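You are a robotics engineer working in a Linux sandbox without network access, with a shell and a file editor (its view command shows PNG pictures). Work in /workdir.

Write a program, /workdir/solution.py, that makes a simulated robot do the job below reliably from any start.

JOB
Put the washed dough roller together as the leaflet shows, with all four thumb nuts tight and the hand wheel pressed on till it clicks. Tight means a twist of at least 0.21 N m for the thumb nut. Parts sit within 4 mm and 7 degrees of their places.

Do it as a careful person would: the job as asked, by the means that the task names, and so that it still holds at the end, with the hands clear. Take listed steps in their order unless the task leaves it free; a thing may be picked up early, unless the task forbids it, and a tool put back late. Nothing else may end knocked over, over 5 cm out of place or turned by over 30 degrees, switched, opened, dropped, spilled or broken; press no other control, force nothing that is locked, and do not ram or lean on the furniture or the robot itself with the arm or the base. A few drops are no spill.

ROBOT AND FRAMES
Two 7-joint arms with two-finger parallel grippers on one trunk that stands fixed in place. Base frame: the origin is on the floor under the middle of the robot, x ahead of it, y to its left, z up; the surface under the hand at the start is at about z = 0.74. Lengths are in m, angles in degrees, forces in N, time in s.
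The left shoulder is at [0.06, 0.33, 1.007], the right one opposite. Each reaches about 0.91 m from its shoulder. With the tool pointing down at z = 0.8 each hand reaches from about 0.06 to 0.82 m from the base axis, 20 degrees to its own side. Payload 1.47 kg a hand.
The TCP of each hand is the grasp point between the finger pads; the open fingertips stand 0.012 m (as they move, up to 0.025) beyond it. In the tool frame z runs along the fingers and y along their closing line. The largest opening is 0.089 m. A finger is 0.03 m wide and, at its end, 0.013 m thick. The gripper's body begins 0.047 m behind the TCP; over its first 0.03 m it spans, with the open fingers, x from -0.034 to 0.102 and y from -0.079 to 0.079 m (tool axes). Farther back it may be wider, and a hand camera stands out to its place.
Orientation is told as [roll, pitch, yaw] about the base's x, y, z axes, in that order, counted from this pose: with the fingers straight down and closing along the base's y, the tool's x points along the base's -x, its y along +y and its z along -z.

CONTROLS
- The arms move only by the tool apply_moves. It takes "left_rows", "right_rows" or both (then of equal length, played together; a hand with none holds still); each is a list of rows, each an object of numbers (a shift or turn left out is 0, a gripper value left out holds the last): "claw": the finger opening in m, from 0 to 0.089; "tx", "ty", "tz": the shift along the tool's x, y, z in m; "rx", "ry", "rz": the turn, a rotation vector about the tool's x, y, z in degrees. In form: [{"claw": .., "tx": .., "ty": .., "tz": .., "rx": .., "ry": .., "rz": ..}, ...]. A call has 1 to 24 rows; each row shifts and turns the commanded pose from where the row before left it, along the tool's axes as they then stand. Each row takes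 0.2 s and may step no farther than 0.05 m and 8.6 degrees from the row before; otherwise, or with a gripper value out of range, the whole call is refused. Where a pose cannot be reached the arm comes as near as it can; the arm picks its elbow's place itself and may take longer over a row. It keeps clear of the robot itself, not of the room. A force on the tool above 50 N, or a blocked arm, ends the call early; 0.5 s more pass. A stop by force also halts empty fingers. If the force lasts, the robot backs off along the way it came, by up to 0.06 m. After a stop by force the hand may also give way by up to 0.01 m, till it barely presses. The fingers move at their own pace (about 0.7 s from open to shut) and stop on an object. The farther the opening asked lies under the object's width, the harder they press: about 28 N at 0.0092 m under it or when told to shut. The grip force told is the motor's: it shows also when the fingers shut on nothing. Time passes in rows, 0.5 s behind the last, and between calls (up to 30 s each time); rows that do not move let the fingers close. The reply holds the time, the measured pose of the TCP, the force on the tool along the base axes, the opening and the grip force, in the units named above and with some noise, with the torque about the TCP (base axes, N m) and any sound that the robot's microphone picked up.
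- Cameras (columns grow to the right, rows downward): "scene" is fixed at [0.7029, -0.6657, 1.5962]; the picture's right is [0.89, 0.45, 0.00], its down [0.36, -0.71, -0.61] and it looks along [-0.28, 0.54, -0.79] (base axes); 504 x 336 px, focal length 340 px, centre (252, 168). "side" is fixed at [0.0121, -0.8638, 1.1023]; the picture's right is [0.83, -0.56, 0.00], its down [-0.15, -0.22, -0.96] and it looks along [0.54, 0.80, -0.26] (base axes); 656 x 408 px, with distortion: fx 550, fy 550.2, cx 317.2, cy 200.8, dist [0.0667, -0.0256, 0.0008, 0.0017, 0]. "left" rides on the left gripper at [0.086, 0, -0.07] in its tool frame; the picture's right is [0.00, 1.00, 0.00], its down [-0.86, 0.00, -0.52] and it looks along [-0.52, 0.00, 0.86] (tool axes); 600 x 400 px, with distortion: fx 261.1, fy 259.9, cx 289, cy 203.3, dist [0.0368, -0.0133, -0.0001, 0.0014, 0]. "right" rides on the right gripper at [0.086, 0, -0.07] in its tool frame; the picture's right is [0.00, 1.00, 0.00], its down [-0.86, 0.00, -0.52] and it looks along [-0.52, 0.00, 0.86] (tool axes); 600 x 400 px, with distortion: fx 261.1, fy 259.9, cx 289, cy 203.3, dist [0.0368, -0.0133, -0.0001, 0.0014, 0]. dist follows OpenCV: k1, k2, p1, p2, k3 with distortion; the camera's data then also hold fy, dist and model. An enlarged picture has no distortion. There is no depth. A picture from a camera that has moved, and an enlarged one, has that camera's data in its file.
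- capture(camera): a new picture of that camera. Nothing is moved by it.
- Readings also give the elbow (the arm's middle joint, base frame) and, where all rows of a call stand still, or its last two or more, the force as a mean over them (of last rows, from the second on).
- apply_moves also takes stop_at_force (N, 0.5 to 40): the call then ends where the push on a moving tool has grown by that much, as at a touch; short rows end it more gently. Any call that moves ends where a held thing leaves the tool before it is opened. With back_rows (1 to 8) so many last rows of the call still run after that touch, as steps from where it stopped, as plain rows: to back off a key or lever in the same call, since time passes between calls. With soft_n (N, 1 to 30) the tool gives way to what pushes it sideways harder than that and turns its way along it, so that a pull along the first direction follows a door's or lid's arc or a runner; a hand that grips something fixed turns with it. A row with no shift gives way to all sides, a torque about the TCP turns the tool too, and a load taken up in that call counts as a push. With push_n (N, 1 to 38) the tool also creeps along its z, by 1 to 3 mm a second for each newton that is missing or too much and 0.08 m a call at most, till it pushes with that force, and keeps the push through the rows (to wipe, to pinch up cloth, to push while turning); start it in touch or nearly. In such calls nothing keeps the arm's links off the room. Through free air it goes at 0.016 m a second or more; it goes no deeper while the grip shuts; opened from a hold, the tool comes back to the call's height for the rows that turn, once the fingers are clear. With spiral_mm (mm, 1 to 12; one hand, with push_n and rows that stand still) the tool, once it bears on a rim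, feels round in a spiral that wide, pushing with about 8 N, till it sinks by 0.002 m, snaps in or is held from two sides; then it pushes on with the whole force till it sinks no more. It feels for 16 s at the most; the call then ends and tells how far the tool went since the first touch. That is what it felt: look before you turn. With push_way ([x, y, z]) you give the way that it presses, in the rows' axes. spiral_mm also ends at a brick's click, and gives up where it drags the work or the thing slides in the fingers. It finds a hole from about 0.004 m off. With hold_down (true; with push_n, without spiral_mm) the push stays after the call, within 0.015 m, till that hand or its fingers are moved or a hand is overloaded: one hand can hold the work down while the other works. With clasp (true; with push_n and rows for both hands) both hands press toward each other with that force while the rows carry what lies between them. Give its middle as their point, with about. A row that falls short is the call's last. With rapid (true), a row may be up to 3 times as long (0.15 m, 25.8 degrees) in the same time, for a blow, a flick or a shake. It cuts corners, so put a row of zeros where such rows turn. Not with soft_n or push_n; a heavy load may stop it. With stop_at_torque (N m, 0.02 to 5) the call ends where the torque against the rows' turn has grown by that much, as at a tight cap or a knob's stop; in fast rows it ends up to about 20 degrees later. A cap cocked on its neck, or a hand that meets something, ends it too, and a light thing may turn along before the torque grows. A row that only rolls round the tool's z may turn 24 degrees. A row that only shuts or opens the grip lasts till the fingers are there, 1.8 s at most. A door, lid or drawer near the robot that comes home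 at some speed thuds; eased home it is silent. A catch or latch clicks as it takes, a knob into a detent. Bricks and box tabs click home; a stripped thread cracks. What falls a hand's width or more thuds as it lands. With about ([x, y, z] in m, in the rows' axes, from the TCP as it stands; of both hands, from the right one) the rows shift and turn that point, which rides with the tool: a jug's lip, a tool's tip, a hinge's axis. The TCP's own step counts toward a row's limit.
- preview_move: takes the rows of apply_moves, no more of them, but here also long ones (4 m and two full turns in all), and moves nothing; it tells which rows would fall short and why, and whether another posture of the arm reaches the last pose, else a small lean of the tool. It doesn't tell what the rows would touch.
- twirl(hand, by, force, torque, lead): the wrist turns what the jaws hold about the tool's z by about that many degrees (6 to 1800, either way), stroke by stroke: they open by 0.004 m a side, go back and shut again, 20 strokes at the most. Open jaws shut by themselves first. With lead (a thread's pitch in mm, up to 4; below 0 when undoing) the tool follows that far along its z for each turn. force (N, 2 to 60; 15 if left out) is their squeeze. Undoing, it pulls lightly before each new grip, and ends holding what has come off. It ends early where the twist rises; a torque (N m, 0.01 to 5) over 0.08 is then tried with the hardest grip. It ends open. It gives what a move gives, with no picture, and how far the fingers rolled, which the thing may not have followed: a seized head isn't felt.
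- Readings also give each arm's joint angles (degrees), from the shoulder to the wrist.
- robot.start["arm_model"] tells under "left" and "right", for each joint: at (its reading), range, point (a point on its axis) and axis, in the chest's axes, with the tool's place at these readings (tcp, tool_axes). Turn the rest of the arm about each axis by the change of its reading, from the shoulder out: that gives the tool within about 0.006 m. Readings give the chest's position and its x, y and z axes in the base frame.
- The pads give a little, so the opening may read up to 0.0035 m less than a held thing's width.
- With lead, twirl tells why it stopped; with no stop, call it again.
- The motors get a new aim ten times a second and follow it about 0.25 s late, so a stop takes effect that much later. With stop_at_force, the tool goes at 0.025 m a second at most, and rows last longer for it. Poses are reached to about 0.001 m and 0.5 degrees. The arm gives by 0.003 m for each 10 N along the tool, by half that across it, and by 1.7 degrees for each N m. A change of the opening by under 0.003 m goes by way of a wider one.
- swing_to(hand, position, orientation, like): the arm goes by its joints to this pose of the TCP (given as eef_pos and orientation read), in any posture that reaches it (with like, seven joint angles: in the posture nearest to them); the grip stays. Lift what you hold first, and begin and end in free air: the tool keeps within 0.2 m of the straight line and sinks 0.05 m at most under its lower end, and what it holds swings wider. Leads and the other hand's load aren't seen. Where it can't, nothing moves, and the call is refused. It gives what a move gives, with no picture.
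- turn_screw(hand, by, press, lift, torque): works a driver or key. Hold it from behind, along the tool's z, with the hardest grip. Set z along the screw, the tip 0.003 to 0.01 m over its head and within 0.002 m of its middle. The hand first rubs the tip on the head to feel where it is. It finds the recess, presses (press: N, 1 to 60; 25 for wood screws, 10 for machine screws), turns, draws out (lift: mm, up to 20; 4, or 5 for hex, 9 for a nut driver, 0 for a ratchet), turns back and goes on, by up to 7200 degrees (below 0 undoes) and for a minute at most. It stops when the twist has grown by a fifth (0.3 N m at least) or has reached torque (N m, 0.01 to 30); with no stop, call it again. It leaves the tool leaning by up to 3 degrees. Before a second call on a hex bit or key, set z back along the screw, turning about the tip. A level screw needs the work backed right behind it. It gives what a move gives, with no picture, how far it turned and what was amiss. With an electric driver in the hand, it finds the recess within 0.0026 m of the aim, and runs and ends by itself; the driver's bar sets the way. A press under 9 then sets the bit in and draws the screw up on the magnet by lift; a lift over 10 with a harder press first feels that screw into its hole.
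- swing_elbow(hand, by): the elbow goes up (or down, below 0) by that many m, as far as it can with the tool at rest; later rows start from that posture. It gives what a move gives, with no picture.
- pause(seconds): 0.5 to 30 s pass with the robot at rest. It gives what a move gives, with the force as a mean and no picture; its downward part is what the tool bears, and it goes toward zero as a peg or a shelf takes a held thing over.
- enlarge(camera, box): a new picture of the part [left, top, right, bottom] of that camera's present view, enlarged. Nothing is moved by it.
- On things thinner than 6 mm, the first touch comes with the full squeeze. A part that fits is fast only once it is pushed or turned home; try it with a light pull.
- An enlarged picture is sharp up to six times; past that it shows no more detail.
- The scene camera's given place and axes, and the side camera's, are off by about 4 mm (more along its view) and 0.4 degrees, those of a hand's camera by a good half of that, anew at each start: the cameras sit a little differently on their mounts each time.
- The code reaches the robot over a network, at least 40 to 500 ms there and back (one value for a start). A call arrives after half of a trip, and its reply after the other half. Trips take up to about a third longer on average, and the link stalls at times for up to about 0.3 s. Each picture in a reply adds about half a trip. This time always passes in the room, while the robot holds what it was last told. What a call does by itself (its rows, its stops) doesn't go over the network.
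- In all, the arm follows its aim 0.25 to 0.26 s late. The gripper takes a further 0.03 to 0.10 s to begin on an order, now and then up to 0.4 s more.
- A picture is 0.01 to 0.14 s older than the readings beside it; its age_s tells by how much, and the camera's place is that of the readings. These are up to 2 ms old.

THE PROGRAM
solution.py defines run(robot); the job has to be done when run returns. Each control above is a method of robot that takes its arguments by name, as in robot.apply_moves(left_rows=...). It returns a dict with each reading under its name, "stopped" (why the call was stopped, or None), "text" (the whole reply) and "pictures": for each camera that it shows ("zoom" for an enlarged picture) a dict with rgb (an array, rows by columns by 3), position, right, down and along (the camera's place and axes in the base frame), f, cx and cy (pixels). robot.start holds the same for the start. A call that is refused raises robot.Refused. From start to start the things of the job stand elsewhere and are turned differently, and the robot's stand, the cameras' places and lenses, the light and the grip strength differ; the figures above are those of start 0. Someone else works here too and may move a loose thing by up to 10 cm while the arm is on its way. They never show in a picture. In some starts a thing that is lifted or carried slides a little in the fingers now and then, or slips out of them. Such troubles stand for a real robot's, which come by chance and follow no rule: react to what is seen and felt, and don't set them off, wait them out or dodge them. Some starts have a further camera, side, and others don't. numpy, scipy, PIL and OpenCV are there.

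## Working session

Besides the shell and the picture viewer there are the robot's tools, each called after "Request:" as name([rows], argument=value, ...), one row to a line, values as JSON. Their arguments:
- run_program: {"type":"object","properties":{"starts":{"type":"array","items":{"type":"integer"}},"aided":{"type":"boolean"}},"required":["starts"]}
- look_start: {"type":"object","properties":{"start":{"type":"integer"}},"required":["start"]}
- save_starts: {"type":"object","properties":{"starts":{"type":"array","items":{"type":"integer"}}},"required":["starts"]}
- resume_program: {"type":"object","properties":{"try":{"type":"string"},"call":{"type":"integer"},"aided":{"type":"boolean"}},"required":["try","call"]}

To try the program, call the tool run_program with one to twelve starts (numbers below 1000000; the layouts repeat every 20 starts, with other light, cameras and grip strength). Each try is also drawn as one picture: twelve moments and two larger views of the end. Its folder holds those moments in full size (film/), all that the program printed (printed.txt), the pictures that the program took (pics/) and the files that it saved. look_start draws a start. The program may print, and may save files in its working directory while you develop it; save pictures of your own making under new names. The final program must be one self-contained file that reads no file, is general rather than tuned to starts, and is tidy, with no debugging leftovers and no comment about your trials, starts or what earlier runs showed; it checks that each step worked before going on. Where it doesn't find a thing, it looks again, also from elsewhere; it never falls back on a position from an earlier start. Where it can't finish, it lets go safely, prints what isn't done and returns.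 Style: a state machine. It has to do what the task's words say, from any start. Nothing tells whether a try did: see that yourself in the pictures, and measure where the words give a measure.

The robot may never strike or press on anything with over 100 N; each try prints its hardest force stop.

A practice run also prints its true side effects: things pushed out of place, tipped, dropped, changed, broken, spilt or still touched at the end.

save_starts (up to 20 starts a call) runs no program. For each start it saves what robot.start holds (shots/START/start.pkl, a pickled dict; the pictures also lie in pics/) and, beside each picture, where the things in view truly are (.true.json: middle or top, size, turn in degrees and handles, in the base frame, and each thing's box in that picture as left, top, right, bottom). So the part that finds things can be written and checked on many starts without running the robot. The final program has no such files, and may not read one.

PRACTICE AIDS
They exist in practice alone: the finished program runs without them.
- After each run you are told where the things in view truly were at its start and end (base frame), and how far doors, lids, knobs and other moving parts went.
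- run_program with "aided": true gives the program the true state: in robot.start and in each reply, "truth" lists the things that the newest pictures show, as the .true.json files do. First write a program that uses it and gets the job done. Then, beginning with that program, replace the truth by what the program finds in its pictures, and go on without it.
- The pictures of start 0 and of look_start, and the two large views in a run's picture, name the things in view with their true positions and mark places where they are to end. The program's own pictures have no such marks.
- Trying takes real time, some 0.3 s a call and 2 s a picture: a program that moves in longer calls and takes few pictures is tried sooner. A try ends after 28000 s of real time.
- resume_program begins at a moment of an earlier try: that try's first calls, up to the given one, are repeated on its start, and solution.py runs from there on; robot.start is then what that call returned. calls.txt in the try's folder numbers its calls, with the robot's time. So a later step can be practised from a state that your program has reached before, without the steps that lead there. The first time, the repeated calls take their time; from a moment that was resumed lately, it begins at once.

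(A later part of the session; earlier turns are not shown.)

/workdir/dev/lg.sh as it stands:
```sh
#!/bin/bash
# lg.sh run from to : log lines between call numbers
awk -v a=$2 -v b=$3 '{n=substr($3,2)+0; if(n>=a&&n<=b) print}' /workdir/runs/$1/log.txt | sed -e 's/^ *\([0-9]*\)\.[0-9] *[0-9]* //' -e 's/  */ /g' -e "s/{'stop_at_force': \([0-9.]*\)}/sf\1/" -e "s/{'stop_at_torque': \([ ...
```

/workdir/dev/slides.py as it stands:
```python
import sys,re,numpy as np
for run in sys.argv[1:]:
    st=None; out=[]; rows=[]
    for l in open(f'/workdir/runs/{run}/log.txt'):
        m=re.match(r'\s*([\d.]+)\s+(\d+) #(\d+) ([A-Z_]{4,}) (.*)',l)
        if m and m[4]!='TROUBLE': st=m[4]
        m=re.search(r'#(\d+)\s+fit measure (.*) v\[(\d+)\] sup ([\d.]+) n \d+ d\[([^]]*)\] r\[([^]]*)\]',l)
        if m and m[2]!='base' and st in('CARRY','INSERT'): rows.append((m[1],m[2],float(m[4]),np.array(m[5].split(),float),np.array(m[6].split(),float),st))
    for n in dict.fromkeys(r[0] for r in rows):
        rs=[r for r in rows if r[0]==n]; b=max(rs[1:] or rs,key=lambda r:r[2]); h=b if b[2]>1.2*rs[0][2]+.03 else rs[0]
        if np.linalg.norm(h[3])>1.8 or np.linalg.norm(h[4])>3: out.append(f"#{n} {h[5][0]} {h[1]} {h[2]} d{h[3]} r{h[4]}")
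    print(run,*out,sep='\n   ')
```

Request:
run_program(starts=[208,209,210,211,212,213,214,215])

```text
start 208: the program ran to its end; ended at 426 s after 216 calls; force stops 0; side effects: none; picture: runs/028_start208/film.png
truly, at the start (base frame, m): roller base middle [0.469, 0.095, 0.821], turned -131.0 degrees; steel roller middle [0.331, 0.399, 0.769], turned 180.0 degrees; wooden roller middle [0.406, 0.41, 0.769], turned 180.0 degrees; side frame middle [0.51, -0.09, 0.81], turned -90.0 degrees; gap block middle [0.28, -0.221, 0.757], turned -100.0 degrees; top block middle [0.625, -0.129, 0.753], turned -168.0 degrees; top bar middle [0.565, 0.485, 0.761], turned -180.0 degrees; feed table middle [0.485, 0.491, 0.762], turned -90.0 degrees; side frame middle [0.51, -0.16, 0.81], turned -90.0 degrees; gap block middle [0.396, -0.208, 0.765], turned 104.0 degrees; top block middle [0.544, -0.198, 0.762], turned -87.0 degrees; top bar middle [0.565, 0.335, 0.761], turned -180.0 degrees; feed table middle [0.485, 0.329, 0.762], turned -90.0 degrees; hand wheel middle [0.51, -0.262, 0.775], turned 178.0 degrees; thumb nut middle [0.674, -0.142, 0.747], turned 90.0 degrees; thumb nut middle [0.299, -0.039, 0.747], turned -5.0 degrees
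truly, at the end (base frame, m): roller base middle [0.469, 0.095, 0.821], turned -131.0 degrees; steel roller middle [0.462, 0.087, 0.794], turned 139.0 degrees; wooden roller middle [0.406, 0.41, 0.769], turned 1.0 degrees; side frame middle [0.413, 0.031, 0.815], turned 49.0 degrees; gap block middle [0.28, -0.221, 0.757], turned -100.0 degrees; top block middle [0.625, -0.129, 0.753], turned -168.0 degrees; top bar middle [0.567, 0.485, 0.761], turned 180.0 degrees; feed table middle [0.486, 0.491, 0.762], turned -90.0 degrees; side frame middle [0.525, 0.16, 0.815], turned -131.0 degrees; gap block middle [0.396, -0.208, 0.765], turned 104.0 degrees; top block middle [0.544, -0.198, 0.762], turned -87.0 degrees; top bar middle [0.565, 0.335, 0.761], turned 180.0 degrees; feed table middle [0.485, 0.329, 0.762], turned -90.0 degrees; hand wheel middle [0.51, -0.262, 0.775], turned 172.0 degrees; thumb nut middle [0.674, -0.142, 0.747], turned 90.0 degrees; thumb nut middle [0.299, -0.039, 0.747], turned -5.0 degrees
Trouble in trying to bring it before its seat: the side frame has left the fingers
Trouble in trying to see that the part sits right: the side frame is not in its seat
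Trouble in trying to bring it before its seat: the steel roller has left the fingers
Not done: 2 x gap block
Not done: 2 x feed table
Not done: 1 x wooden roller
Not done: 2 x top block
Not done: 2 x top bar
Not done: 4 x thumb nut
Not done: 1 x hand wheel
sim 426 s, real 636 s, cpu 79 s, 216 calls, 263 MB

start 209: the program ran to its end; ended at 1288 s after 555 calls; force stops 0; side effects: roll drive on the floor; picture: runs/028_start209/film.png
truly, at the start (base frame, m): roller base middle [0.414, 0.099, 0.821], turned 90.0 degrees; steel roller middle [0.333, 0.408, 0.769], turned 174.0 degrees; wooden roller middle [0.409, 0.41, 0.769], turned 174.0 degrees; side frame middle [0.51, -0.09, 0.81], turned -90.0 degrees; gap block middle [0.311, -0.298, 0.765], turned 165.0 degrees; top block middle [0.389, -0.173, 0.762], turned -25.0 degrees; top bar middle [0.576, 0.468, 0.761], turned 174.0 degrees; feed table middle [0.497, 0.482, 0.762], turned -96.0 degrees; side frame middle [0.51, -0.16, 0.81], turned -90.0 degrees; gap block middle [0.367, -0.293, 0.765], turned 130.0 degrees; top block middle [0.293, -0.371, 0.753], turned 70.0 degrees; top bar middle [0.559, 0.318, 0.761], turned 174.0 degrees; feed table middle [0.575, 0.103, 0.753], turned 112.0 degrees; hand wheel middle [0.511, -0.262, 0.775], turned 178.0 degrees; thumb nut middle [0.425, -0.362, 0.747], turned 71.0 degrees; thumb nut middle [0.659, -0.122, 0.747], turned 149.0 degrees
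truly, at the end (base frame, m): roller base middle [0.414, 0.099, 0.821], turned 90.0 degrees; steel roller middle [0.096, 0.24, 0.02], turned -115.0 degrees; wooden roller middle [0.408, 0.41, 0.769], turned -6.0 degrees; side frame middle [0.414, 0.184, 0.815], turned -90.0 degrees; gap block middle [0.311, -0.298, 0.765], turned 165.0 degrees; top block middle [0.389, -0.173, 0.762], turned -25.0 degrees; top bar middle [0.576, 0.468, 0.761], turned 174.0 degrees; feed table middle [0.497, 0.482, 0.762], turned -96.0 degrees; side frame middle [0.414, 0.014, 0.815], turned -90.0 degrees; gap block middle [0.367, -0.293, 0.765], turned 130.0 degrees; top block middle [0.293, -0.371, 0.753], turned 70.0 degrees; top bar middle [0.559, 0.318, 0.761], turned 174.0 degrees; feed table middle [0.575, 0.103, 0.753], turned 112.0 degrees; hand wheel middle [0.511, -0.262, 0.775], turned 178.0 degrees; thumb nut middle [0.425, -0.362, 0.747], turned 71.0 degrees; thumb nut middle [0.659, -0.122, 0.747], turned 149.0 degrees
Trouble in trying to bring it before its seat: the side frame has left the fingers
Trouble in trying to see that the part sits right: the side frame is not in its seat
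Trouble in trying to bring it before its seat: the steel roller has left the fingers
Trouble in trying to choose the next part and look at it closely: no steel roller is to be seen
Trouble in trying to choose the next part and look at it closely: no steel roller is to be seen
Trouble in trying to choose the next part and look at it closely: no steel roller is to be seen
Trouble in trying to choose the next part and look at it closely: no steel roller is to be seen
Trouble in trying to choose the next part and look at it closely: no steel roller is to be seen
Trouble in trying to choose the next part and look at it closely: no steel roller is to be seen
Trouble in trying to choose the next part and look at it closely: no steel roller is to be seen
Trouble in trying to choose the next part and look at it closely: no steel roller is to be seen
Trouble in trying to choose the next part and look at it closely: no steel roller is to be seen
Trouble in trying to choose the next part and look at it closely: no steel roller is to be seen
Not done: 1 x steel roller
Not done: 2 x gap block
Not done: 2 x feed table
Not done: 1 x wooden roller
Not done: 2 x top block
Not done: 2 x top bar
Not done: 4 x thumb nut
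Not done: 1 x hand wheel
sim 1288 s, real 1901 s, cpu 402 s, 555 calls, 319 MB

start 210: the program ran to its end; ended at 1397 s after 538 calls; force stops 0; side effects: roll drive on the floor; picture: runs/028_start210/film.png
truly, at the start (base frame, m): roller base middle [0.576, -0.01, 0.821], turned -91.0 degrees; steel roller middle [0.482, 0.302, 0.769], turned -175.0 degrees; wooden roller middle [0.556, 0.319, 0.769], turned -175.0 degrees; side frame middle [0.66, -0.19, 0.81], turned -90.0 degrees; gap block middle [0.77, -0.053, 0.756], turned -115.0 degrees; top block middle [0.671, -0.417, 0.762], turned 76.0 degrees; top bar middle [0.708, 0.407, 0.761], turned -175.0 degrees; feed table middle [0.606, 0.474, 0.762], turned -177.0 degrees; side frame middle [0.66, -0.26, 0.81], turned -90.0 degrees; gap block middle [0.572, -0.46, 0.754], turned 111.0 degrees; top block middle [0.563, -0.188, 0.762], turned -55.0 degrees; top bar middle [0.721, 0.258, 0.761], turned -175.0 degrees; feed table middle [0.642, 0.245, 0.762], turned -85.0 degrees; hand wheel middle [0.661, -0.362, 0.775], turned 178.0 degrees; thumb nut middle [0.441, -0.197, 0.749], turned -155.0 degrees; thumb nut middle [0.471, -0.394, 0.756], turned -104.0 degrees
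truly, at the end (base frame, m): roller base middle [0.576, -0.01, 0.821], turned -91.0 degrees; steel roller middle [0.266, 0.272, 0.02], turned 94.0 degrees; wooden roller middle [0.556, 0.319, 0.769], turned -175.0 degrees; side frame middle [0.577, 0.075, 0.815], turned 90.0 degrees; gap block middle [0.77, -0.053, 0.756], turned -115.0 degrees; top block middle [0.671, -0.417, 0.762], turned 76.0 degrees; top bar middle [0.708, 0.407, 0.761], turned -175.0 degrees; feed table middle [0.606, 0.474, 0.762], turned -177.0 degrees; side frame middle [0.575, -0.095, 0.815], turned -90.0 degrees; gap block middle [0.572, -0.46, 0.754], turned 111.0 degrees; top block middle [0.531, -0.225, 0.762], turned -107.0 degrees; top bar middle [0.721, 0.258, 0.761], turned -175.0 degrees; feed table middle [0.642, 0.245, 0.762], turned -85.0 degrees; hand wheel middle [0.661, -0.362, 0.775], turned 178.0 degrees; thumb nut middle [0.441, -0.197, 0.749], turned -155.0 degrees; thumb nut middle [0.471, -0.394, 0.756], turned -104.0 degrees
Trouble in trying to bring it before its seat: the side frame has left the fingers
Trouble in trying to see that the part sits right: the side frame is not in its seat
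Trouble in trying to bring it before its seat: the steel roller has left the fingers
Trouble in trying to see that the part sits right: the steel roller is not in its seat
Trouble in trying to choose the next part and look at it closely: no steel roller is to be seen
Trouble in trying to choose the next part and look at it closely: no steel roller is to be seen
Trouble in trying to choose the next part and look at it closely: no steel roller is to be seen
Trouble in trying to choose the next part and look at it closely: no steel roller is to be seen
Trouble in trying to choose the next part and look at it closely: no steel roller is to be seen
Trouble in trying to choose the next part and look at it closely: no steel roller is to be seen
Trouble in trying to choose the next part and look at it closely: no steel roller is to be seen
Trouble in trying to choose the next part and look at it closely: no steel roller is to be seen
Not done: 1 x steel roller
Not done: 2 x gap block
Not done: 2 x feed table
Not done: 1 x wooden roller
Not done: 2 x top block
Not done: 2 x top bar
Not done: 4 x thumb nut
Not done: 1 x hand wheel
sim 1397 s, real 2083 s, cpu 575 s, 538 calls, 329 MB

start 211: the program ran to its end; ended at 1646 s after 631 calls; force stops 0; side effects: none; picture: runs/028_start211/film.png
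truly, at the start (base frame, m): roller base middle [0.508, -0.039, 0.821], turned -174.0 degrees; steel roller middle [0.381, 0.299, 0.769], turned 180.0 degrees; wooden roller middle [0.456, 0.31, 0.769], turned 180.0 degrees; side frame middle [0.555, -0.177, 0.81], turned -91.0 degrees; gap block middle [0.523, -0.462, 0.756], turned -42.0 degrees; top block middle [0.587, -0.424, 0.758], turned -140.0 degrees; top bar middle [0.615, 0.385, 0.761], turned -180.0 degrees; feed table middle [0.712, 0.39, 0.753], turned 79.0 degrees; side frame middle [0.554, -0.247, 0.81], turned -91.0 degrees; gap block middle [0.363, -0.461, 0.756], turned 109.0 degrees; top block middle [0.665, -0.29, 0.753], turned -169.0 degrees; top bar middle [0.615, 0.235, 0.761], turned -180.0 degrees; feed table middle [0.535, 0.229, 0.762], turned -90.0 degrees; hand wheel middle [0.552, -0.349, 0.775], turned 177.0 degrees; thumb nut middle [0.449, -0.221, 0.756], turned 102.0 degrees; thumb nut middle [0.388, -0.159, 0.756], turned 6.0 degrees
truly, at the end (base frame, m): roller base middle [0.508, -0.039, 0.821], turned -174.0 degrees; steel roller middle [0.381, 0.299, 0.769], turned 180.0 degrees; wooden roller middle [0.456, 0.31, 0.769], turned 180.0 degrees; side frame middle [0.343, -0.974, 0.75], turned -53.0 degrees; gap block middle [0.523, -0.462, 0.756], turned -42.0 degrees; top block middle [0.587, -0.424, 0.758], turned -140.0 degrees; top bar middle [0.615, 0.385, 0.761], turned -180.0 degrees; feed table middle [0.712, 0.39, 0.753], turned 79.0 degrees; side frame middle [0.422, -0.049, 0.815], turned 6.0 degrees; gap block middle [0.363, -0.461, 0.756], turned 109.0 degrees; top block middle [0.665, -0.29, 0.753], turned -169.0 degrees; top bar middle [0.615, 0.235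, 0.761], turned -180.0 degrees; feed table middle [0.535, 0.229, 0.762], turned -90.0 degrees; hand wheel middle [0.552, -0.349, 0.775], turned 177.0 degrees; thumb nut middle [0.449, -0.221, 0.756], turned 102.0 degrees; thumb nut middle [0.388, -0.159, 0.756], turned 6.0 degrees
Trouble in trying to bring it before its seat: the side frame has left the fingers
Trouble in trying to see that the part sits right: the side frame is not in its seat
Trouble in trying to choose the next part and look at it closely: the side frame is not where it was seen
Trouble in trying to choose the next part and look at it closely: the side frame is not where it was seen
Trouble in trying to choose the next part and look at it closely: the side frame is not where it was seen
Trouble in trying to choose the next part and look at it closely: no side frame is to be seen
Trouble in trying to choose the next part and look at it closely: the side frame is not where it was seen
Trouble in trying to choose the next part and look at it closely: the side frame is not where it was seen
Trouble in trying to choose the next part and look at it closely: no side frame is to be seen
Trouble in trying to choose the next part and look at it closely: the side frame is not where it was seen
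Trouble in trying to choose the next part and look at it closely: the side frame is not where it was seen
Trouble in trying to choose the next part and look at it closely: no side frame is to be seen
Trouble in trying to choose the next part and look at it closely: the side frame is not where it was seen
Trouble in trying to choose the next part and look at it closely: the side frame is not where it was seen
Not done: 1 x side frame
Not done: 1 x steel roller
Not done: 2 x gap block
Not done: 2 x feed table
Not done: 1 x wooden roller
Not done: 2 x top block
Not done: 2 x top bar
Not done: 4 x thumb nut
Not done: 1 x hand wheel
sim 1646 s, real 2779 s, cpu 996 s, 631 calls, 323 MB

start 212: the program ran to its end; ended at 432 s after 197 calls; force stops 0; side effects: none; picture: runs/028_start212/film.png
truly, at the start (base frame, m): roller base middle [0.528, 0.113, 0.821], turned -156.0 degrees; steel roller middle [0.381, 0.399, 0.769], turned 180.0 degrees; wooden roller middle [0.456, 0.41, 0.769], turned 180.0 degrees; side frame middle [0.56, -0.09, 0.81], turned -90.0 degrees; gap block middle [0.342, 0.058, 0.756], turned -37.0 degrees; top block middle [0.415, -0.285, 0.762], turned 176.0 degrees; top bar middle [0.615, 0.485, 0.761], turned -180.0 degrees; feed table middle [0.765, 0.479, 0.753], turned 30.0 degrees; side frame middle [0.56, -0.16, 0.81], turned -90.0 degrees; gap block middle [0.647, -0.047, 0.757], turned 151.0 degrees; top block middle [0.321, -0.241, 0.753], turned 132.0 degrees; top bar middle [0.615, 0.335, 0.761], turned -180.0 degrees; feed table middle [0.535, 0.329, 0.762], turned -90.0 degrees; hand wheel middle [0.56, -0.262, 0.775], turned 178.0 degrees; thumb nut middle [0.384, -0.029, 0.747], turned -166.0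 degrees; thumb nut middle [0.34, -0.359, 0.747], turned -108.0 degrees
truly, at the end (base frame, m): roller base middle [0.528, 0.113, 0.821], turned -156.0 degrees; steel roller middle [0.517, 0.109, 0.794], turned -66.0 degrees; wooden roller middle [0.456, 0.41, 0.769], turned 180.0 degrees; side frame middle [0.45, 0.078, 0.815], turned -156.0 degrees; gap block middle [0.342, 0.058, 0.756], turned -37.0 degrees; top block middle [0.415, -0.285, 0.762], turned 176.0 degrees; top bar middle [0.615, 0.485, 0.761], turned -180.0 degrees; feed table middle [0.765, 0.479, 0.753], turned 30.0 degrees; side frame middle [0.606, 0.148, 0.815], turned -156.0 degrees; gap block middle [0.647, -0.047, 0.757], turned 151.0 degrees; top block middle [0.321, -0.241, 0.753], turned 132.0 degrees; top bar middle [0.615, 0.335, 0.761], turned -180.0 degrees; feed table middle [0.559, 0.298, 0.762], turned -55.0 degrees; hand wheel middle [0.56, -0.262, 0.775], turned 178.0 degrees; thumb nut middle [0.384, -0.029, 0.747], turned -166.0 degrees; thumb nut middle [0.34, -0.359, 0.747], turned -108.0 degrees
Trouble in trying to bring it before its seat: the side frame has left the fingers
Trouble in trying to bring it before its seat: the steel roller has left the fingers
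Not done: 2 x gap block
Not done: 2 x feed table
Not done: 1 x wooden roller
Not done: 2 x top block
Not done: 2 x top bar
Not done: 4 x thumb nut
Not done: 1 x hand wheel
sim 432 s, real 565 s, cpu 50 s, 197 calls, 265 MB

start 213: the program ran to its end; ended at 444 s after 225 calls; force stops 0; side effects: none; picture: runs/028_start213/film.png
truly, at the start (base frame, m): roller base middle [0.375, 0.045, 0.821], turned -13.0 degrees; steel roller middle [0.331, 0.3, 0.769], turned -180.0 degrees; wooden roller middle [0.406, 0.31, 0.769], turned -180.0 degrees; side frame middle [0.51, -0.19, 0.81], turned -90.0 degrees; gap block middle [0.536, 0.109, 0.756], turned -64.0 degrees; top block middle [0.443, -0.332, 0.762], turned 178.0 degrees; top bar middle [0.565, 0.385, 0.761], turned -180.0 degrees; feed table middle [0.485, 0.391, 0.762], turned -90.0 degrees; side frame middle [0.51, -0.26, 0.81], turned -90.0 degrees; gap block middle [0.38, -0.299, 0.765], turned -176.0 degrees; top block middle [0.617, -0.463, 0.753], turned 81.0 degrees; top bar middle [0.565, 0.235, 0.761], turned -180.0 degrees; feed table middle [0.485, 0.229, 0.762], turned -90.0 degrees; hand wheel middle [0.511, -0.362, 0.775], turned 178.0 degrees; thumb nut middle [0.455, -0.129, 0.747], turned 6.0 degrees; thumb nut middle [0.556, -0.088, 0.747], turned -51.0 degrees
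truly, at the end (base frame, m): roller base middle [0.375, 0.045, 0.821], turned -13.0 degrees; steel roller middle [0.386, 0.044, 0.794], turned -103.0 degrees; wooden roller middle [0.406, 0.31, 0.769], turned -180.0 degrees; side frame middle [0.292, 0.064, 0.815], turned -13.0 degrees; gap block middle [0.536, 0.109, 0.756], turned -64.0 degrees; top block middle [0.443, -0.332, 0.762], turned 178.0 degrees; top bar middle [0.565, 0.385, 0.761], turned -180.0 degrees; feed table middle [0.485, 0.391, 0.762], turned -90.0 degrees; side frame middle [0.459, 0.027, 0.815], turned -13.0 degrees; gap block middle [0.38, -0.299, 0.765], turned -176.0 degrees; top block middle [0.617, -0.463, 0.753], turned 81.0 degrees; top bar middle [0.565, 0.235, 0.761], turned -180.0 degrees; feed table middle [0.485, 0.229, 0.762], turned -90.0 degrees; hand wheel middle [0.51, -0.362, 0.775], turned 2.0 degrees; thumb nut middle [0.455, -0.129, 0.747], turned 6.0 degrees; thumb nut middle [0.556, -0.088, 0.747], turned -51.0 degrees
Trouble in trying to bring it before its seat: the side frame has left the fingers
Trouble in trying to see that the part sits right: the side frame is not in its seat
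Trouble in trying to bring it before its seat: the steel roller has left the fingers
Trouble in trying to see that the part sits right: the steel roller is not in its seat
Not done: 2 x gap block
Not done: 2 x feed table
Not done: 1 x wooden roller
Not done: 2 x top block
Not done: 2 x top bar
Not done: 4 x thumb nut
Not done: 1 x hand wheel
sim 444 s, real 679 s, cpu 96 s, 225 calls, 311 MB

start 214: the program ran to its end; ended at 705 s after 295 calls; force stops 0; side effects: none; picture: runs/028_start214/film.png
truly, at the start (base frame, m): roller base middle [0.489, 0.131, 0.821], turned -2.0 degrees; steel roller middle [0.431, 0.45, 0.769], turned -180.0 degrees; wooden roller middle [0.506, 0.46, 0.769], turned -180.0 degrees; side frame middle [0.61, -0.04, 0.81], turned -90.0 degrees; gap block middle [0.509, -0.135, 0.765], turned -23.0 degrees; top block middle [0.583, 0.017, 0.753], turned 117.0 degrees; top bar middle [0.665, 0.535, 0.761], turned -180.0 degrees; feed table middle [0.585, 0.541, 0.762], turned -90.0 degrees; side frame middle [0.61, -0.11, 0.81], turned -90.0 degrees; gap block middle [0.659, 0.039, 0.756], turned 114.0 degrees; top block middle [0.382, -0.206, 0.754], turned 54.0 degrees; top bar middle [0.665, 0.385, 0.761], turned -180.0 degrees; feed table middle [0.684, 0.193, 0.753], turned -87.0 degrees; hand wheel middle [0.611, -0.212, 0.775], turned 178.0 degrees; thumb nut middle [0.391, -0.117, 0.749], turned 111.0 degrees; thumb nut middle [0.711, 0.011, 0.747], turned 95.0 degrees
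truly, at the end (base frame, m): roller base middle [0.489, 0.131, 0.821], turned -2.0 degrees; steel roller middle [0.431, 0.45, 0.769], turned -180.0 degrees; wooden roller middle [0.506, 0.46, 0.769], turned -180.0 degrees; side frame middle [0.527, 0.031, 0.781], turned 89.0 degrees; gap block middle [0.509, -0.135, 0.765], turned -23.0 degrees; top block middle [0.461, -0.07, 0.762], turned 45.0 degrees; top bar middle [0.665, 0.535, 0.761], turned -180.0 degrees; feed table middle [0.585, 0.541, 0.762], turned -90.0 degrees; side frame middle [0.61, -0.11, 0.81], turned -90.0 degrees; gap block middle [0.666, 0.038, 0.756], turned 102.0 degrees; top block middle [0.382, -0.206, 0.754], turned 54.0 degrees; top bar middle [0.665, 0.385, 0.761], turned -180.0 degrees; feed table middle [0.684, 0.193, 0.753], turned -87.0 degrees; hand wheel middle [0.611, -0.212, 0.775], turned 178.0 degrees; thumb nut middle [0.391, -0.117, 0.749], turned 111.0 degrees; thumb nut middle [0.711, 0.011, 0.747], turned 95.0 degrees
Trouble in trying to bring it before its seat: the side frame has left the fingers
Trouble in trying to move a neighbour out of the part's way: there is no way to bring the side frame to its seat
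Trouble in trying to move a neighbour out of the part's way: there is no way to bring the side frame to its seat
Trouble in trying to move a neighbour out of the part's way: there is no way to bring the side frame to its seat
Trouble in trying to move a neighbour out of the part's way: there is no way to bring the side frame to its seat
Trouble in trying to move a neighbour out of the part's way: there is no way to bring the side frame to its seat
Trouble in trying to move a neighbour out of the part's way: there is no way to bring the side frame to its seat
Trouble in trying to move a neighbour out of the part's way: there is no way to bring the side frame to its seat
Trouble in trying to move a neighbour out of the part's way: there is no way to bring the side frame to its seat
Trouble in trying to move a neighbour out of the part's way: there is no way to bring the side frame to its seat
Not done: 2 x side frame
Not done: 1 x steel roller
Not done: 2 x gap block
Not done: 2 x feed table
Not done: 1 x wooden roller
Not done: 2 x top block
Not done: 2 x top bar
Not done: 4 x thumb nut
Not done: 1 x hand wheel
sim 705 s, real 1129 s, cpu 286 s, 295 calls, 250 MB

start 215: the program ran to its end; ended at 1449 s after 522 calls; force stops 0; side effects: roll drive on the floor; picture: runs/028_start215/film.png
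truly, at the start (base frame, m): roller base middle [0.383, 0.183, 0.821], turned -157.0 degrees; steel roller middle [0.334, 0.467, 0.769], turned 178.0 degrees; wooden roller middle [0.409, 0.475, 0.769], turned 178.0 degrees; side frame middle [0.51, -0.04, 0.81], turned -90.0 degrees; gap block middle [0.411, -0.273, 0.765], turned -10.0 degrees; top block middle [0.453, -0.176, 0.762], turned 171.0 degrees; top bar middle [0.571, 0.544, 0.761], turned 178.0 degrees; feed table middle [0.499, 0.568, 0.762], turned -106.0 degrees; side frame middle [0.51, -0.11, 0.81], turned -90.0 degrees; gap block middle [0.405, -0.059, 0.765], turned -74.0 degrees; top block middle [0.283, -0.224, 0.754], turned -96.0 degrees; top bar middle [0.566, 0.394, 0.761], turned 178.0 degrees; feed table middle [0.486, 0.391, 0.762], turned -92.0 degrees; hand wheel middle [0.51, -0.212, 0.775], turned 178.0 degrees; thumb nut middle [0.652, -0.205, 0.747], turned -48.0 degrees; thumb nut middle [0.3, -0.319, 0.747], turned -38.0 degrees
truly, at the end (base frame, m): roller base middle [0.383, 0.183, 0.821], turned -157.0 degrees; steel roller middle [0.098, 0.265, 0.02], turned -105.0 degrees; wooden roller middle [0.41, 0.476, 0.769], turned 178.0 degrees; side frame middle [0.305, 0.15, 0.815], turned -157.0 degrees; gap block middle [0.411, -0.273, 0.765], turned -10.0 degrees; top block middle [0.453, -0.176, 0.762], turned 171.0 degrees; top bar middle [0.571, 0.544, 0.761], turned 178.0 degrees; feed table middle [0.499, 0.568, 0.762], turned -106.0 degrees; side frame middle [0.462, 0.215, 0.815], turned -157.0 degrees; gap block middle [0.405, -0.059, 0.765], turned -74.0 degrees; top block middle [0.283, -0.224, 0.754], turned -96.0 degrees; top bar middle [0.566, 0.395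, 0.761], turned 178.0 degrees; feed table middle [0.486, 0.391, 0.762], turned -92.0 degrees; hand wheel middle [0.51, -0.212, 0.775], turned 178.0 degrees; thumb nut middle [0.652, -0.205, 0.747], turned -48.0 degrees; thumb nut middle [0.3, -0.319, 0.747], turned -38.0 degrees
Trouble in trying to bring it before its seat: the side frame has left the fingers
Trouble in trying to bring it before its seat: the steel roller has left the fingers
Trouble in trying to choose the next part and look at it closely: no steel roller is to be seen
Trouble in trying to choose the next part and look at it closely: no steel roller is to be seen
Trouble in trying to choose the next part and look at it closely: no steel roller is to be seen
Trouble in trying to choose the next part and look at it closely: no steel roller is to be seen
Trouble in trying to choose the next part and look at it closely: no steel roller is to be seen
Trouble in trying to choose the next part and look at it closely: no steel roller is to be seen
Trouble in trying to choose the next part and look at it closely: no steel roller is to be seen
Trouble in trying to choose the next part and look at it closely: no steel roller is to be seen
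Trouble in trying to choose the next part and look at it closely: no steel roller is to be seen
Trouble in trying to choose the next part and look at it closely: no steel roller is to be seen
Not done: 1 x steel roller
Not done: 2 x gap block
Not done: 2 x feed table
Not done: 1 x wooden roller
Not done: 2 x top block
Not done: 2 x top bar
Not done: 4 x thumb nut
Not done: 1 x hand wheel
sim 1449 s, real 1948 s, cpu 405 s, 522 calls, 309 MB
```

```bash
cd /workdir; grep INJECT runs/028_*/log.txt | sed 's/  */ /g' | cut -c6-150; W=170 dev/lg.sh 028_start211 52 76; python dev/t_why.py 028_start214 1 side 2>&1 | cut -c1-200 | head -24; python dev/t_replan.py 028_start214 1 side
```

```text
028_start208/log.txt: 76.3 111 #34 INJECT side frame 0.32 [ 535.5 -88.7 1031.3] [ 432.1 14.9 1033.8]
028_start208/log.txt: 305.5 457 #155 INJECT steel roller 0.22 [331.7 420.4 951.4] [476.5 102.9 957.4]
028_start209/log.txt: 68.4 94 #31 INJECT side frame 0.74 [ 534.6 -89.5 1033.6] [ 439. 184.4 1034.2]
028_start209/log.txt: 255.3 390 #129 INJECT steel roller 0.54 [333.2 395.8 956.7] [413.4 77.6 958.8]
028_start210/log.txt: 145.4 224 #57 INJECT side frame 0.77 [ 685.1 -189.1 1026. ] [ 599.5 -95.3 1033.3]
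028_start210/log.txt: 399.4 578 #178 INJECT steel roller 0.59 [482.4 289.3 954.6] [575.6 -31.7 958.4]
028_start211/log.txt: 76.2 109 #32 INJECT side frame 0.61 [ 579.3 -179. 1028.3] [ 420.4 -24.1 1033.7]
028_start212/log.txt: 83.7 116 #34 INJECT side frame 0.36 [ 535.3 -90.3 1033.5] [ 439.8 101.6 1033.4]
028_start212/log.txt: 312.4 434 #140 INJECT steel roller 0.36 [380.5 429.4 941.4] [547.6 121.8 958.4]
028_start213/log.txt: 70.9 111 #33 INJECT side frame 0.77 [ 534.4 -191. 1033.8] [ 297.1 87.8 1033.7]
028_start213/log.txt: 256.5 400 #136 INJECT steel roller 0.59 [330.9 299.3 949.2] [384.1 43.3 958.1]
028_start214/log.txt: 65.5 102 #34 INJECT side frame 0.58 [ 634.8 -40.8 1032.9] [ 404.5 159. 1033.2]
028_start215/log.txt: 84.7 101 #34 INJECT side frame 0.18 [ 534.7 -39.7 1032.4] [ 313.9 127.2 1033.9]
028_start215/log.txt: 394.6 569 #154 INJECT steel roller 0.37 [335.2 499.7 953. ] [403.1 191.1 957.8]
#52 r swing p[398.5 -156.8 1055.7] o(0.1 5. 120.1) F[-0.3 0.1 0.2] w88.6 
#54 r swing p[557.9 -58. 1055.7] o(-0.2 4.9 159.9) F[0.7 0.4 -0.7] w88.6 
#56 r swing p[602.2 -110. 1042.2] o(0.2 -11.9 -50.2) F[0.3 -0.1 -0.6] w88.6 
#58 r swing p[239.9 -499.9 1079.8] o(-0.1 0.1 -163.3) F[-0.6 0.4 1. ] w88.6 
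#59 l swing p[608.3 252.7 1047.2] o(0.2 -8. 79.9) F[0.2 -1. -1.3] w88.7 
#61 l swing p[403.3 350.7 1054.6] o(0.1 8.2 149.9) F[-0.7 -0.4 -0.8] w88.7 
#63 l swing p[398.1 79. 1055. ] o(-0.2 5.1 -119.9) F[-0.3 0. -0.6] w88.7 
#65 l swing p[558.4 -20.5 1055.7] o(-0.2 5. -159.9) F[0.8 -0.3 -0.2] w88.7 
#67 l swing p[602.5 32.3 1041.8] o(0.3 -12. 49.8) F[-0.5 -0.7 -0.2] w88.7 
#68 fit find_base base v10 sup 0.49 n 1314 d[0. -0. -0.] r[0. 0. 0.] 
#68 fit find_base base v10 sup 0.51 n 1310 d[0. 0. -0.] r[0. 0. -0.] 
#68 scene [('base', [508, -39, 745]), ('side frame', [554, -247, 810]), ('side frame', [550, -146, 768]), ('steel roller', [381, 298, 768]), ('feed table', [535, 229, 761
#68 CHOOSE side frame
#69 l swing p[530.1 -62.4 979.1] o(-0.2 0. 54.7) F[0.6 -0.6 0.5] w88.7 
#71 l swing p[557.1 -61.1 978.3] o(0. 0. 134.6) F[-0.9 0.5 -1. ] w88.7 
#72 orient side frame v[28, 29] sup 0.78/0.73 n 392 d[-0.2 -0.4 -1.1] z[-9.9 -0.8 -0.7] 0.3s
#72 PLAN side frame
#73 l swing p[239.6 410.9 1079.4] o(0.1 0.1 -163.3) F[0.5 -0.5 0. ] w88.7 
#74 plan right cost 16.6 grip p[-21.8 28.5 77.2] z[0.9 0. -0.5] w0.039 open 0.045 pick 3.3 goal ('RELAY', array([390., -825., 740.])) 5.7s
#74 PICK side frame
#75 r swing p[582.9 -128.6 945.1] o(-5.6 34.1 -35.9) F[0. 0.2 0.4] w88.6 
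#76 r 6r p[583.6 -122.9 840.2] o(-5.4 33.9 -35.8) F[-0. 0.1 -0.2] w44.7 
[0.53 0.03 0.78] lift 0.0031142467231194404
usual 68 0
spare 6240 0
40 laybys Counter({(0.0, 1.0, 0.0, np.float64(0.0)): 18, (0.0, 0.0, 1.0, np.float64(1.0)): 12, (1.0, 0.0, 0.0, np.float64(0.0)): 10})
{(0.0, 0.0, 1.0, 1.0): (np.float64(3.8), 12), (0.0, 1.0, 0.0, 0.0): (np.float64(6.8), 16), (1.0, 0.0, 0.0, 0.0): (inf, 0)}
{(0.0, 0.0, 1.0, 1.0): (np.float64(3.8), 12), (0.0, 1.0, 0.0, 0.0): (np.float64(6.8), 16), (1.0, 0.0, 0.0, 0.0): (np.float64(17.8), 9)}
{(0.0, 0.0, 1.0, 1.0): (np.float64(3.8), 12), (0.0, 1.0, 0.0, 0.0): (np.float64(6.8), 16), (1.0, 0.0, 0.0, 0.0): (np.float64(17.8), 9)}
[(array([-11.49,  28.5 , 104.91]), array([ 0.5 ,  0.  , -0.87]), [True, True, True]), (array([-11.49,  28.5 , 104.91]), array([ 0.5 ,  0.  , -0.87]), [True, True, True]), (array([ 11.49,  28.5 , 104.9
[0.53 0.03 0.78] [[0.01, 0.0, 1.0], [0.69, 0.72, -0.0], [-0.72, 0.69, 0.0]] NONE None 1.9 s
```

View /workdir/runs/028_start211/film.png

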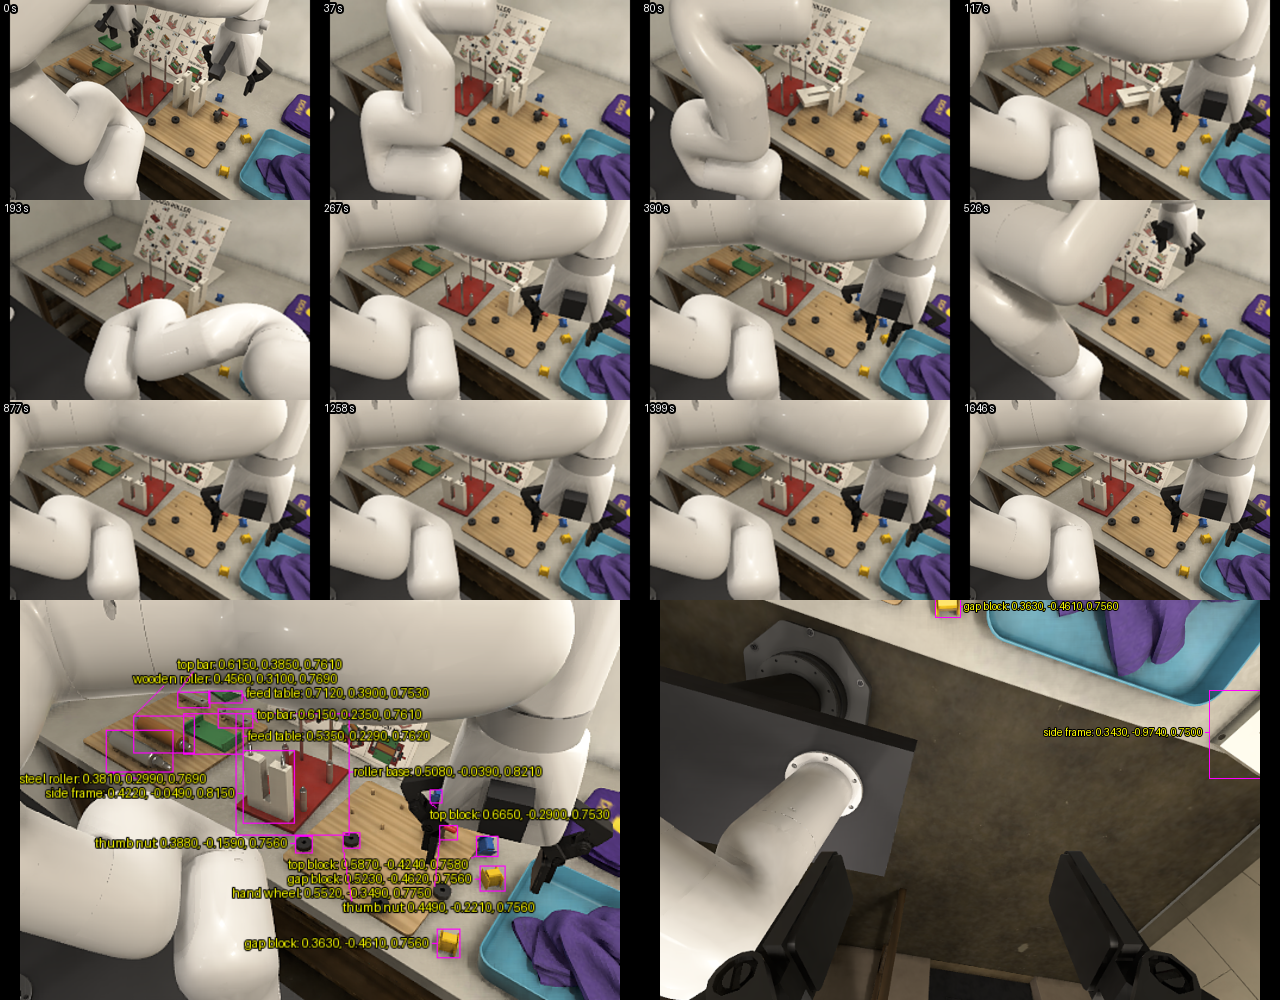

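```bash
cd /workdir && W=170 dev/lg.sh 028_start211 76 92; python dev/t_replan.py 028_start214 1 side
```

```text
#76 r 6r p[583.6 -122.9 840.2] o(-5.4 33.9 -35.8) F[-0. 0.1 -0.2] w44.7 
#77 fit pick side frame v[30, 28, 29] sup 0.78 n 541 d[0. 0. 0.4] r[0.3 -0.2 -0.1] 
#77 fit pick side frame v[30] sup 0.84 n 174 d[0. -0. 0.4] r[0.6 -0. -0.2] 
#78 r 8r sf5 p[580.4 -133.5 793.1] o(-5.2 34.4 -35.7) F[-0.1 0.2 0. ] w44.7 
#79 r 6r sf5 p[580.6 -130.5 785.7] o(-5. 34.1 -35.9) F[-0.1 0.3 -0.3] w44.7 
#80 r 1r p[580.7 -130.5 785.8] o(-5. 34.1 -35.9) F[0.4 0.1 0.2] w39.0 
#81 r 6r p[581.7 -131.7 810.5] o(-4.9 34. -35.8) F[-0.1 -0. -1.4] w39.0 
#81 SET_DOWN side frame
#82 r 7r p[580.8 -131.5 950. ] o(-4.9 34. -35.8) F[-0.2 0.1 -1.6] w39.0 
#83 REFUSED swing_to it found no way there; nothing moved {'hand': 'right', 'position': [0.3541536924313864, -0.8205412210409804, 0.9489738195957995], 'orientation': [6.3
#84 r 24r p[459.3 -497.9 950. ] o(-30.4 5.9 174.4) F[-1. 0.5 -2.5] w39.0 
#85 r 23r p[353.1 -818.8 950.5] o(-0.3 -60. 45.2) F[0.2 -0.4 -1.9] w39.0 
#86 r 5r p[354. -820.5 872.3] o(0. -59.9 44.9) F[-0.3 0. -1.9] w39.0 
#87 r 7r sf3 p[354.2 -820.3 865.3] o(-0.3 -60.1 45.2) F[1.1 0.1 -1.1] w39.0 STOP
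#88 r 1r p[354.2 -820.3 865.3] o(-0.3 -60.1 45.2) F[0.2 -0.2 0. ] w43.7 
#89 r 7r p[354.2 -820.6 894.4] o(0.5 -60. 44.6) F[0.3 0.2 0.2] w43.7 
#89 CHOOSE side frame
#90 r 5r p[354. -819.8 960.7] o(0.5 -60. 44.6) F[0.2 0.1 0.5] w43.7 
#91 r swing p[429.3 -786.8 1067.4] o(0.2 -0.1 43.6) F[0.5 0.2 -0.5] w43.7 
[0.53 0.03 0.78] [[0.01, 0.0, 1.0], [0.69, 0.72, -0.0], [-0.72, 0.69, 0.0]] NONE None 2.9 s
```

View /workdir/dev/v.png

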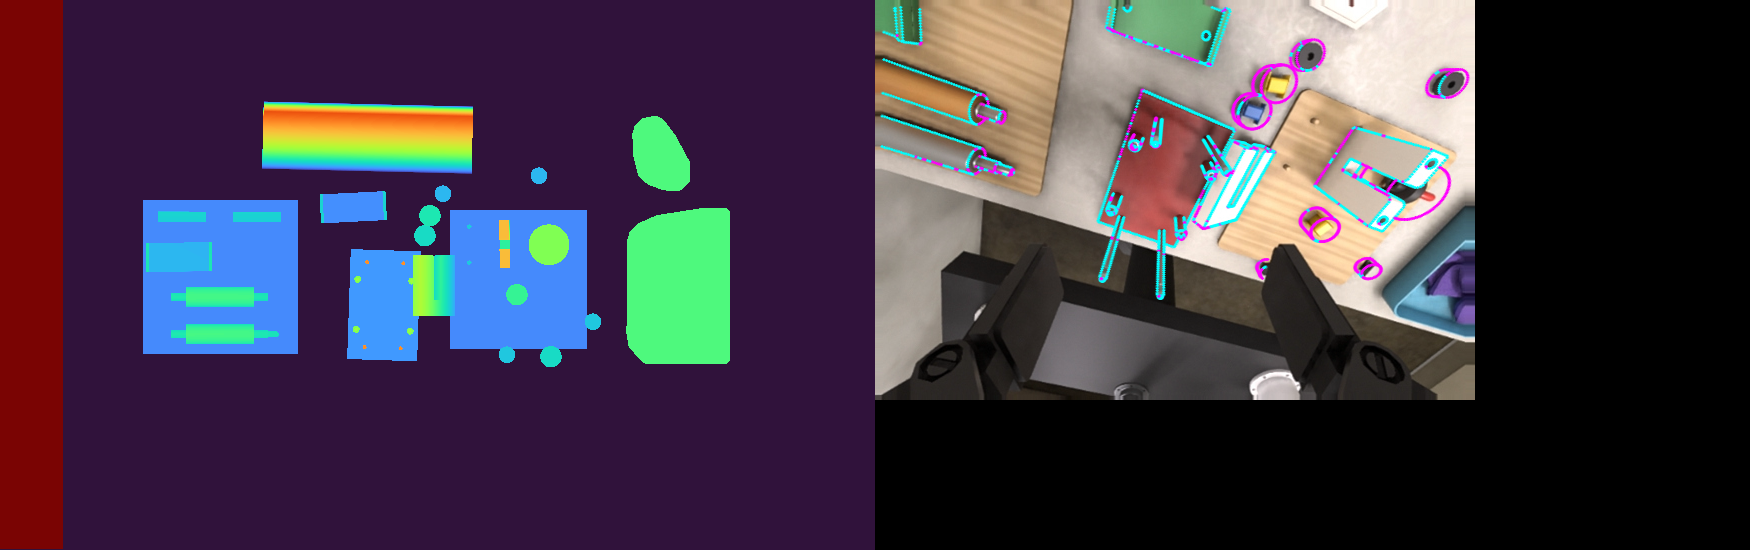

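```bash
cd /workdir && python dev/slides.py 027_start20{0,1,2,3,4,5,6,7} 026_start{120,124,130,139} 022_start{32,33,34,35,36,48} | cut -c1-120; for f in runs/028*/log.txt; do grep -c INJECT $f; grep -c Dropped $f; done | xargs
```

```text
027_start200
027_start201
   #198 C gap block 0.59 d[-0.4  0.9 -1.9] r[-0.5 -0.1  0. ]
027_start202
   #134 C gap block 0.41 d[ 1.6  0.1 -2.4] r[-0.   0.3  0. ]
   #158 C feed table 0.39 d[15.5  0.1 -6.4] r[ 0.5 -2.4  0.1]
027_start203
027_start204
   #207 C side frame 0.81 d[ 6.8  0.4 -5.1] r[  0.7 -11.5  -0. ]
027_start205
027_start206
027_start207
026_start120
   #31 C side frame 0.79 d[ 1.6  0.2 -0.8] r[ 0.4 -3.3  0. ]
   #221 C gap block 0.48 d[ 1.   0.2 -1.8] r[-0.1  1.   0. ]
   #284 C feed table 0.52 d[  5.3   0.2 -11.2] r[0.4 3.9 0.5]
026_start124
026_start130
026_start139
022_start32
022_start33
022_start34
022_start35
022_start36
022_start48
2 2 2 2 2 2 1 1 2 2 2 2 1 1 2 2
```

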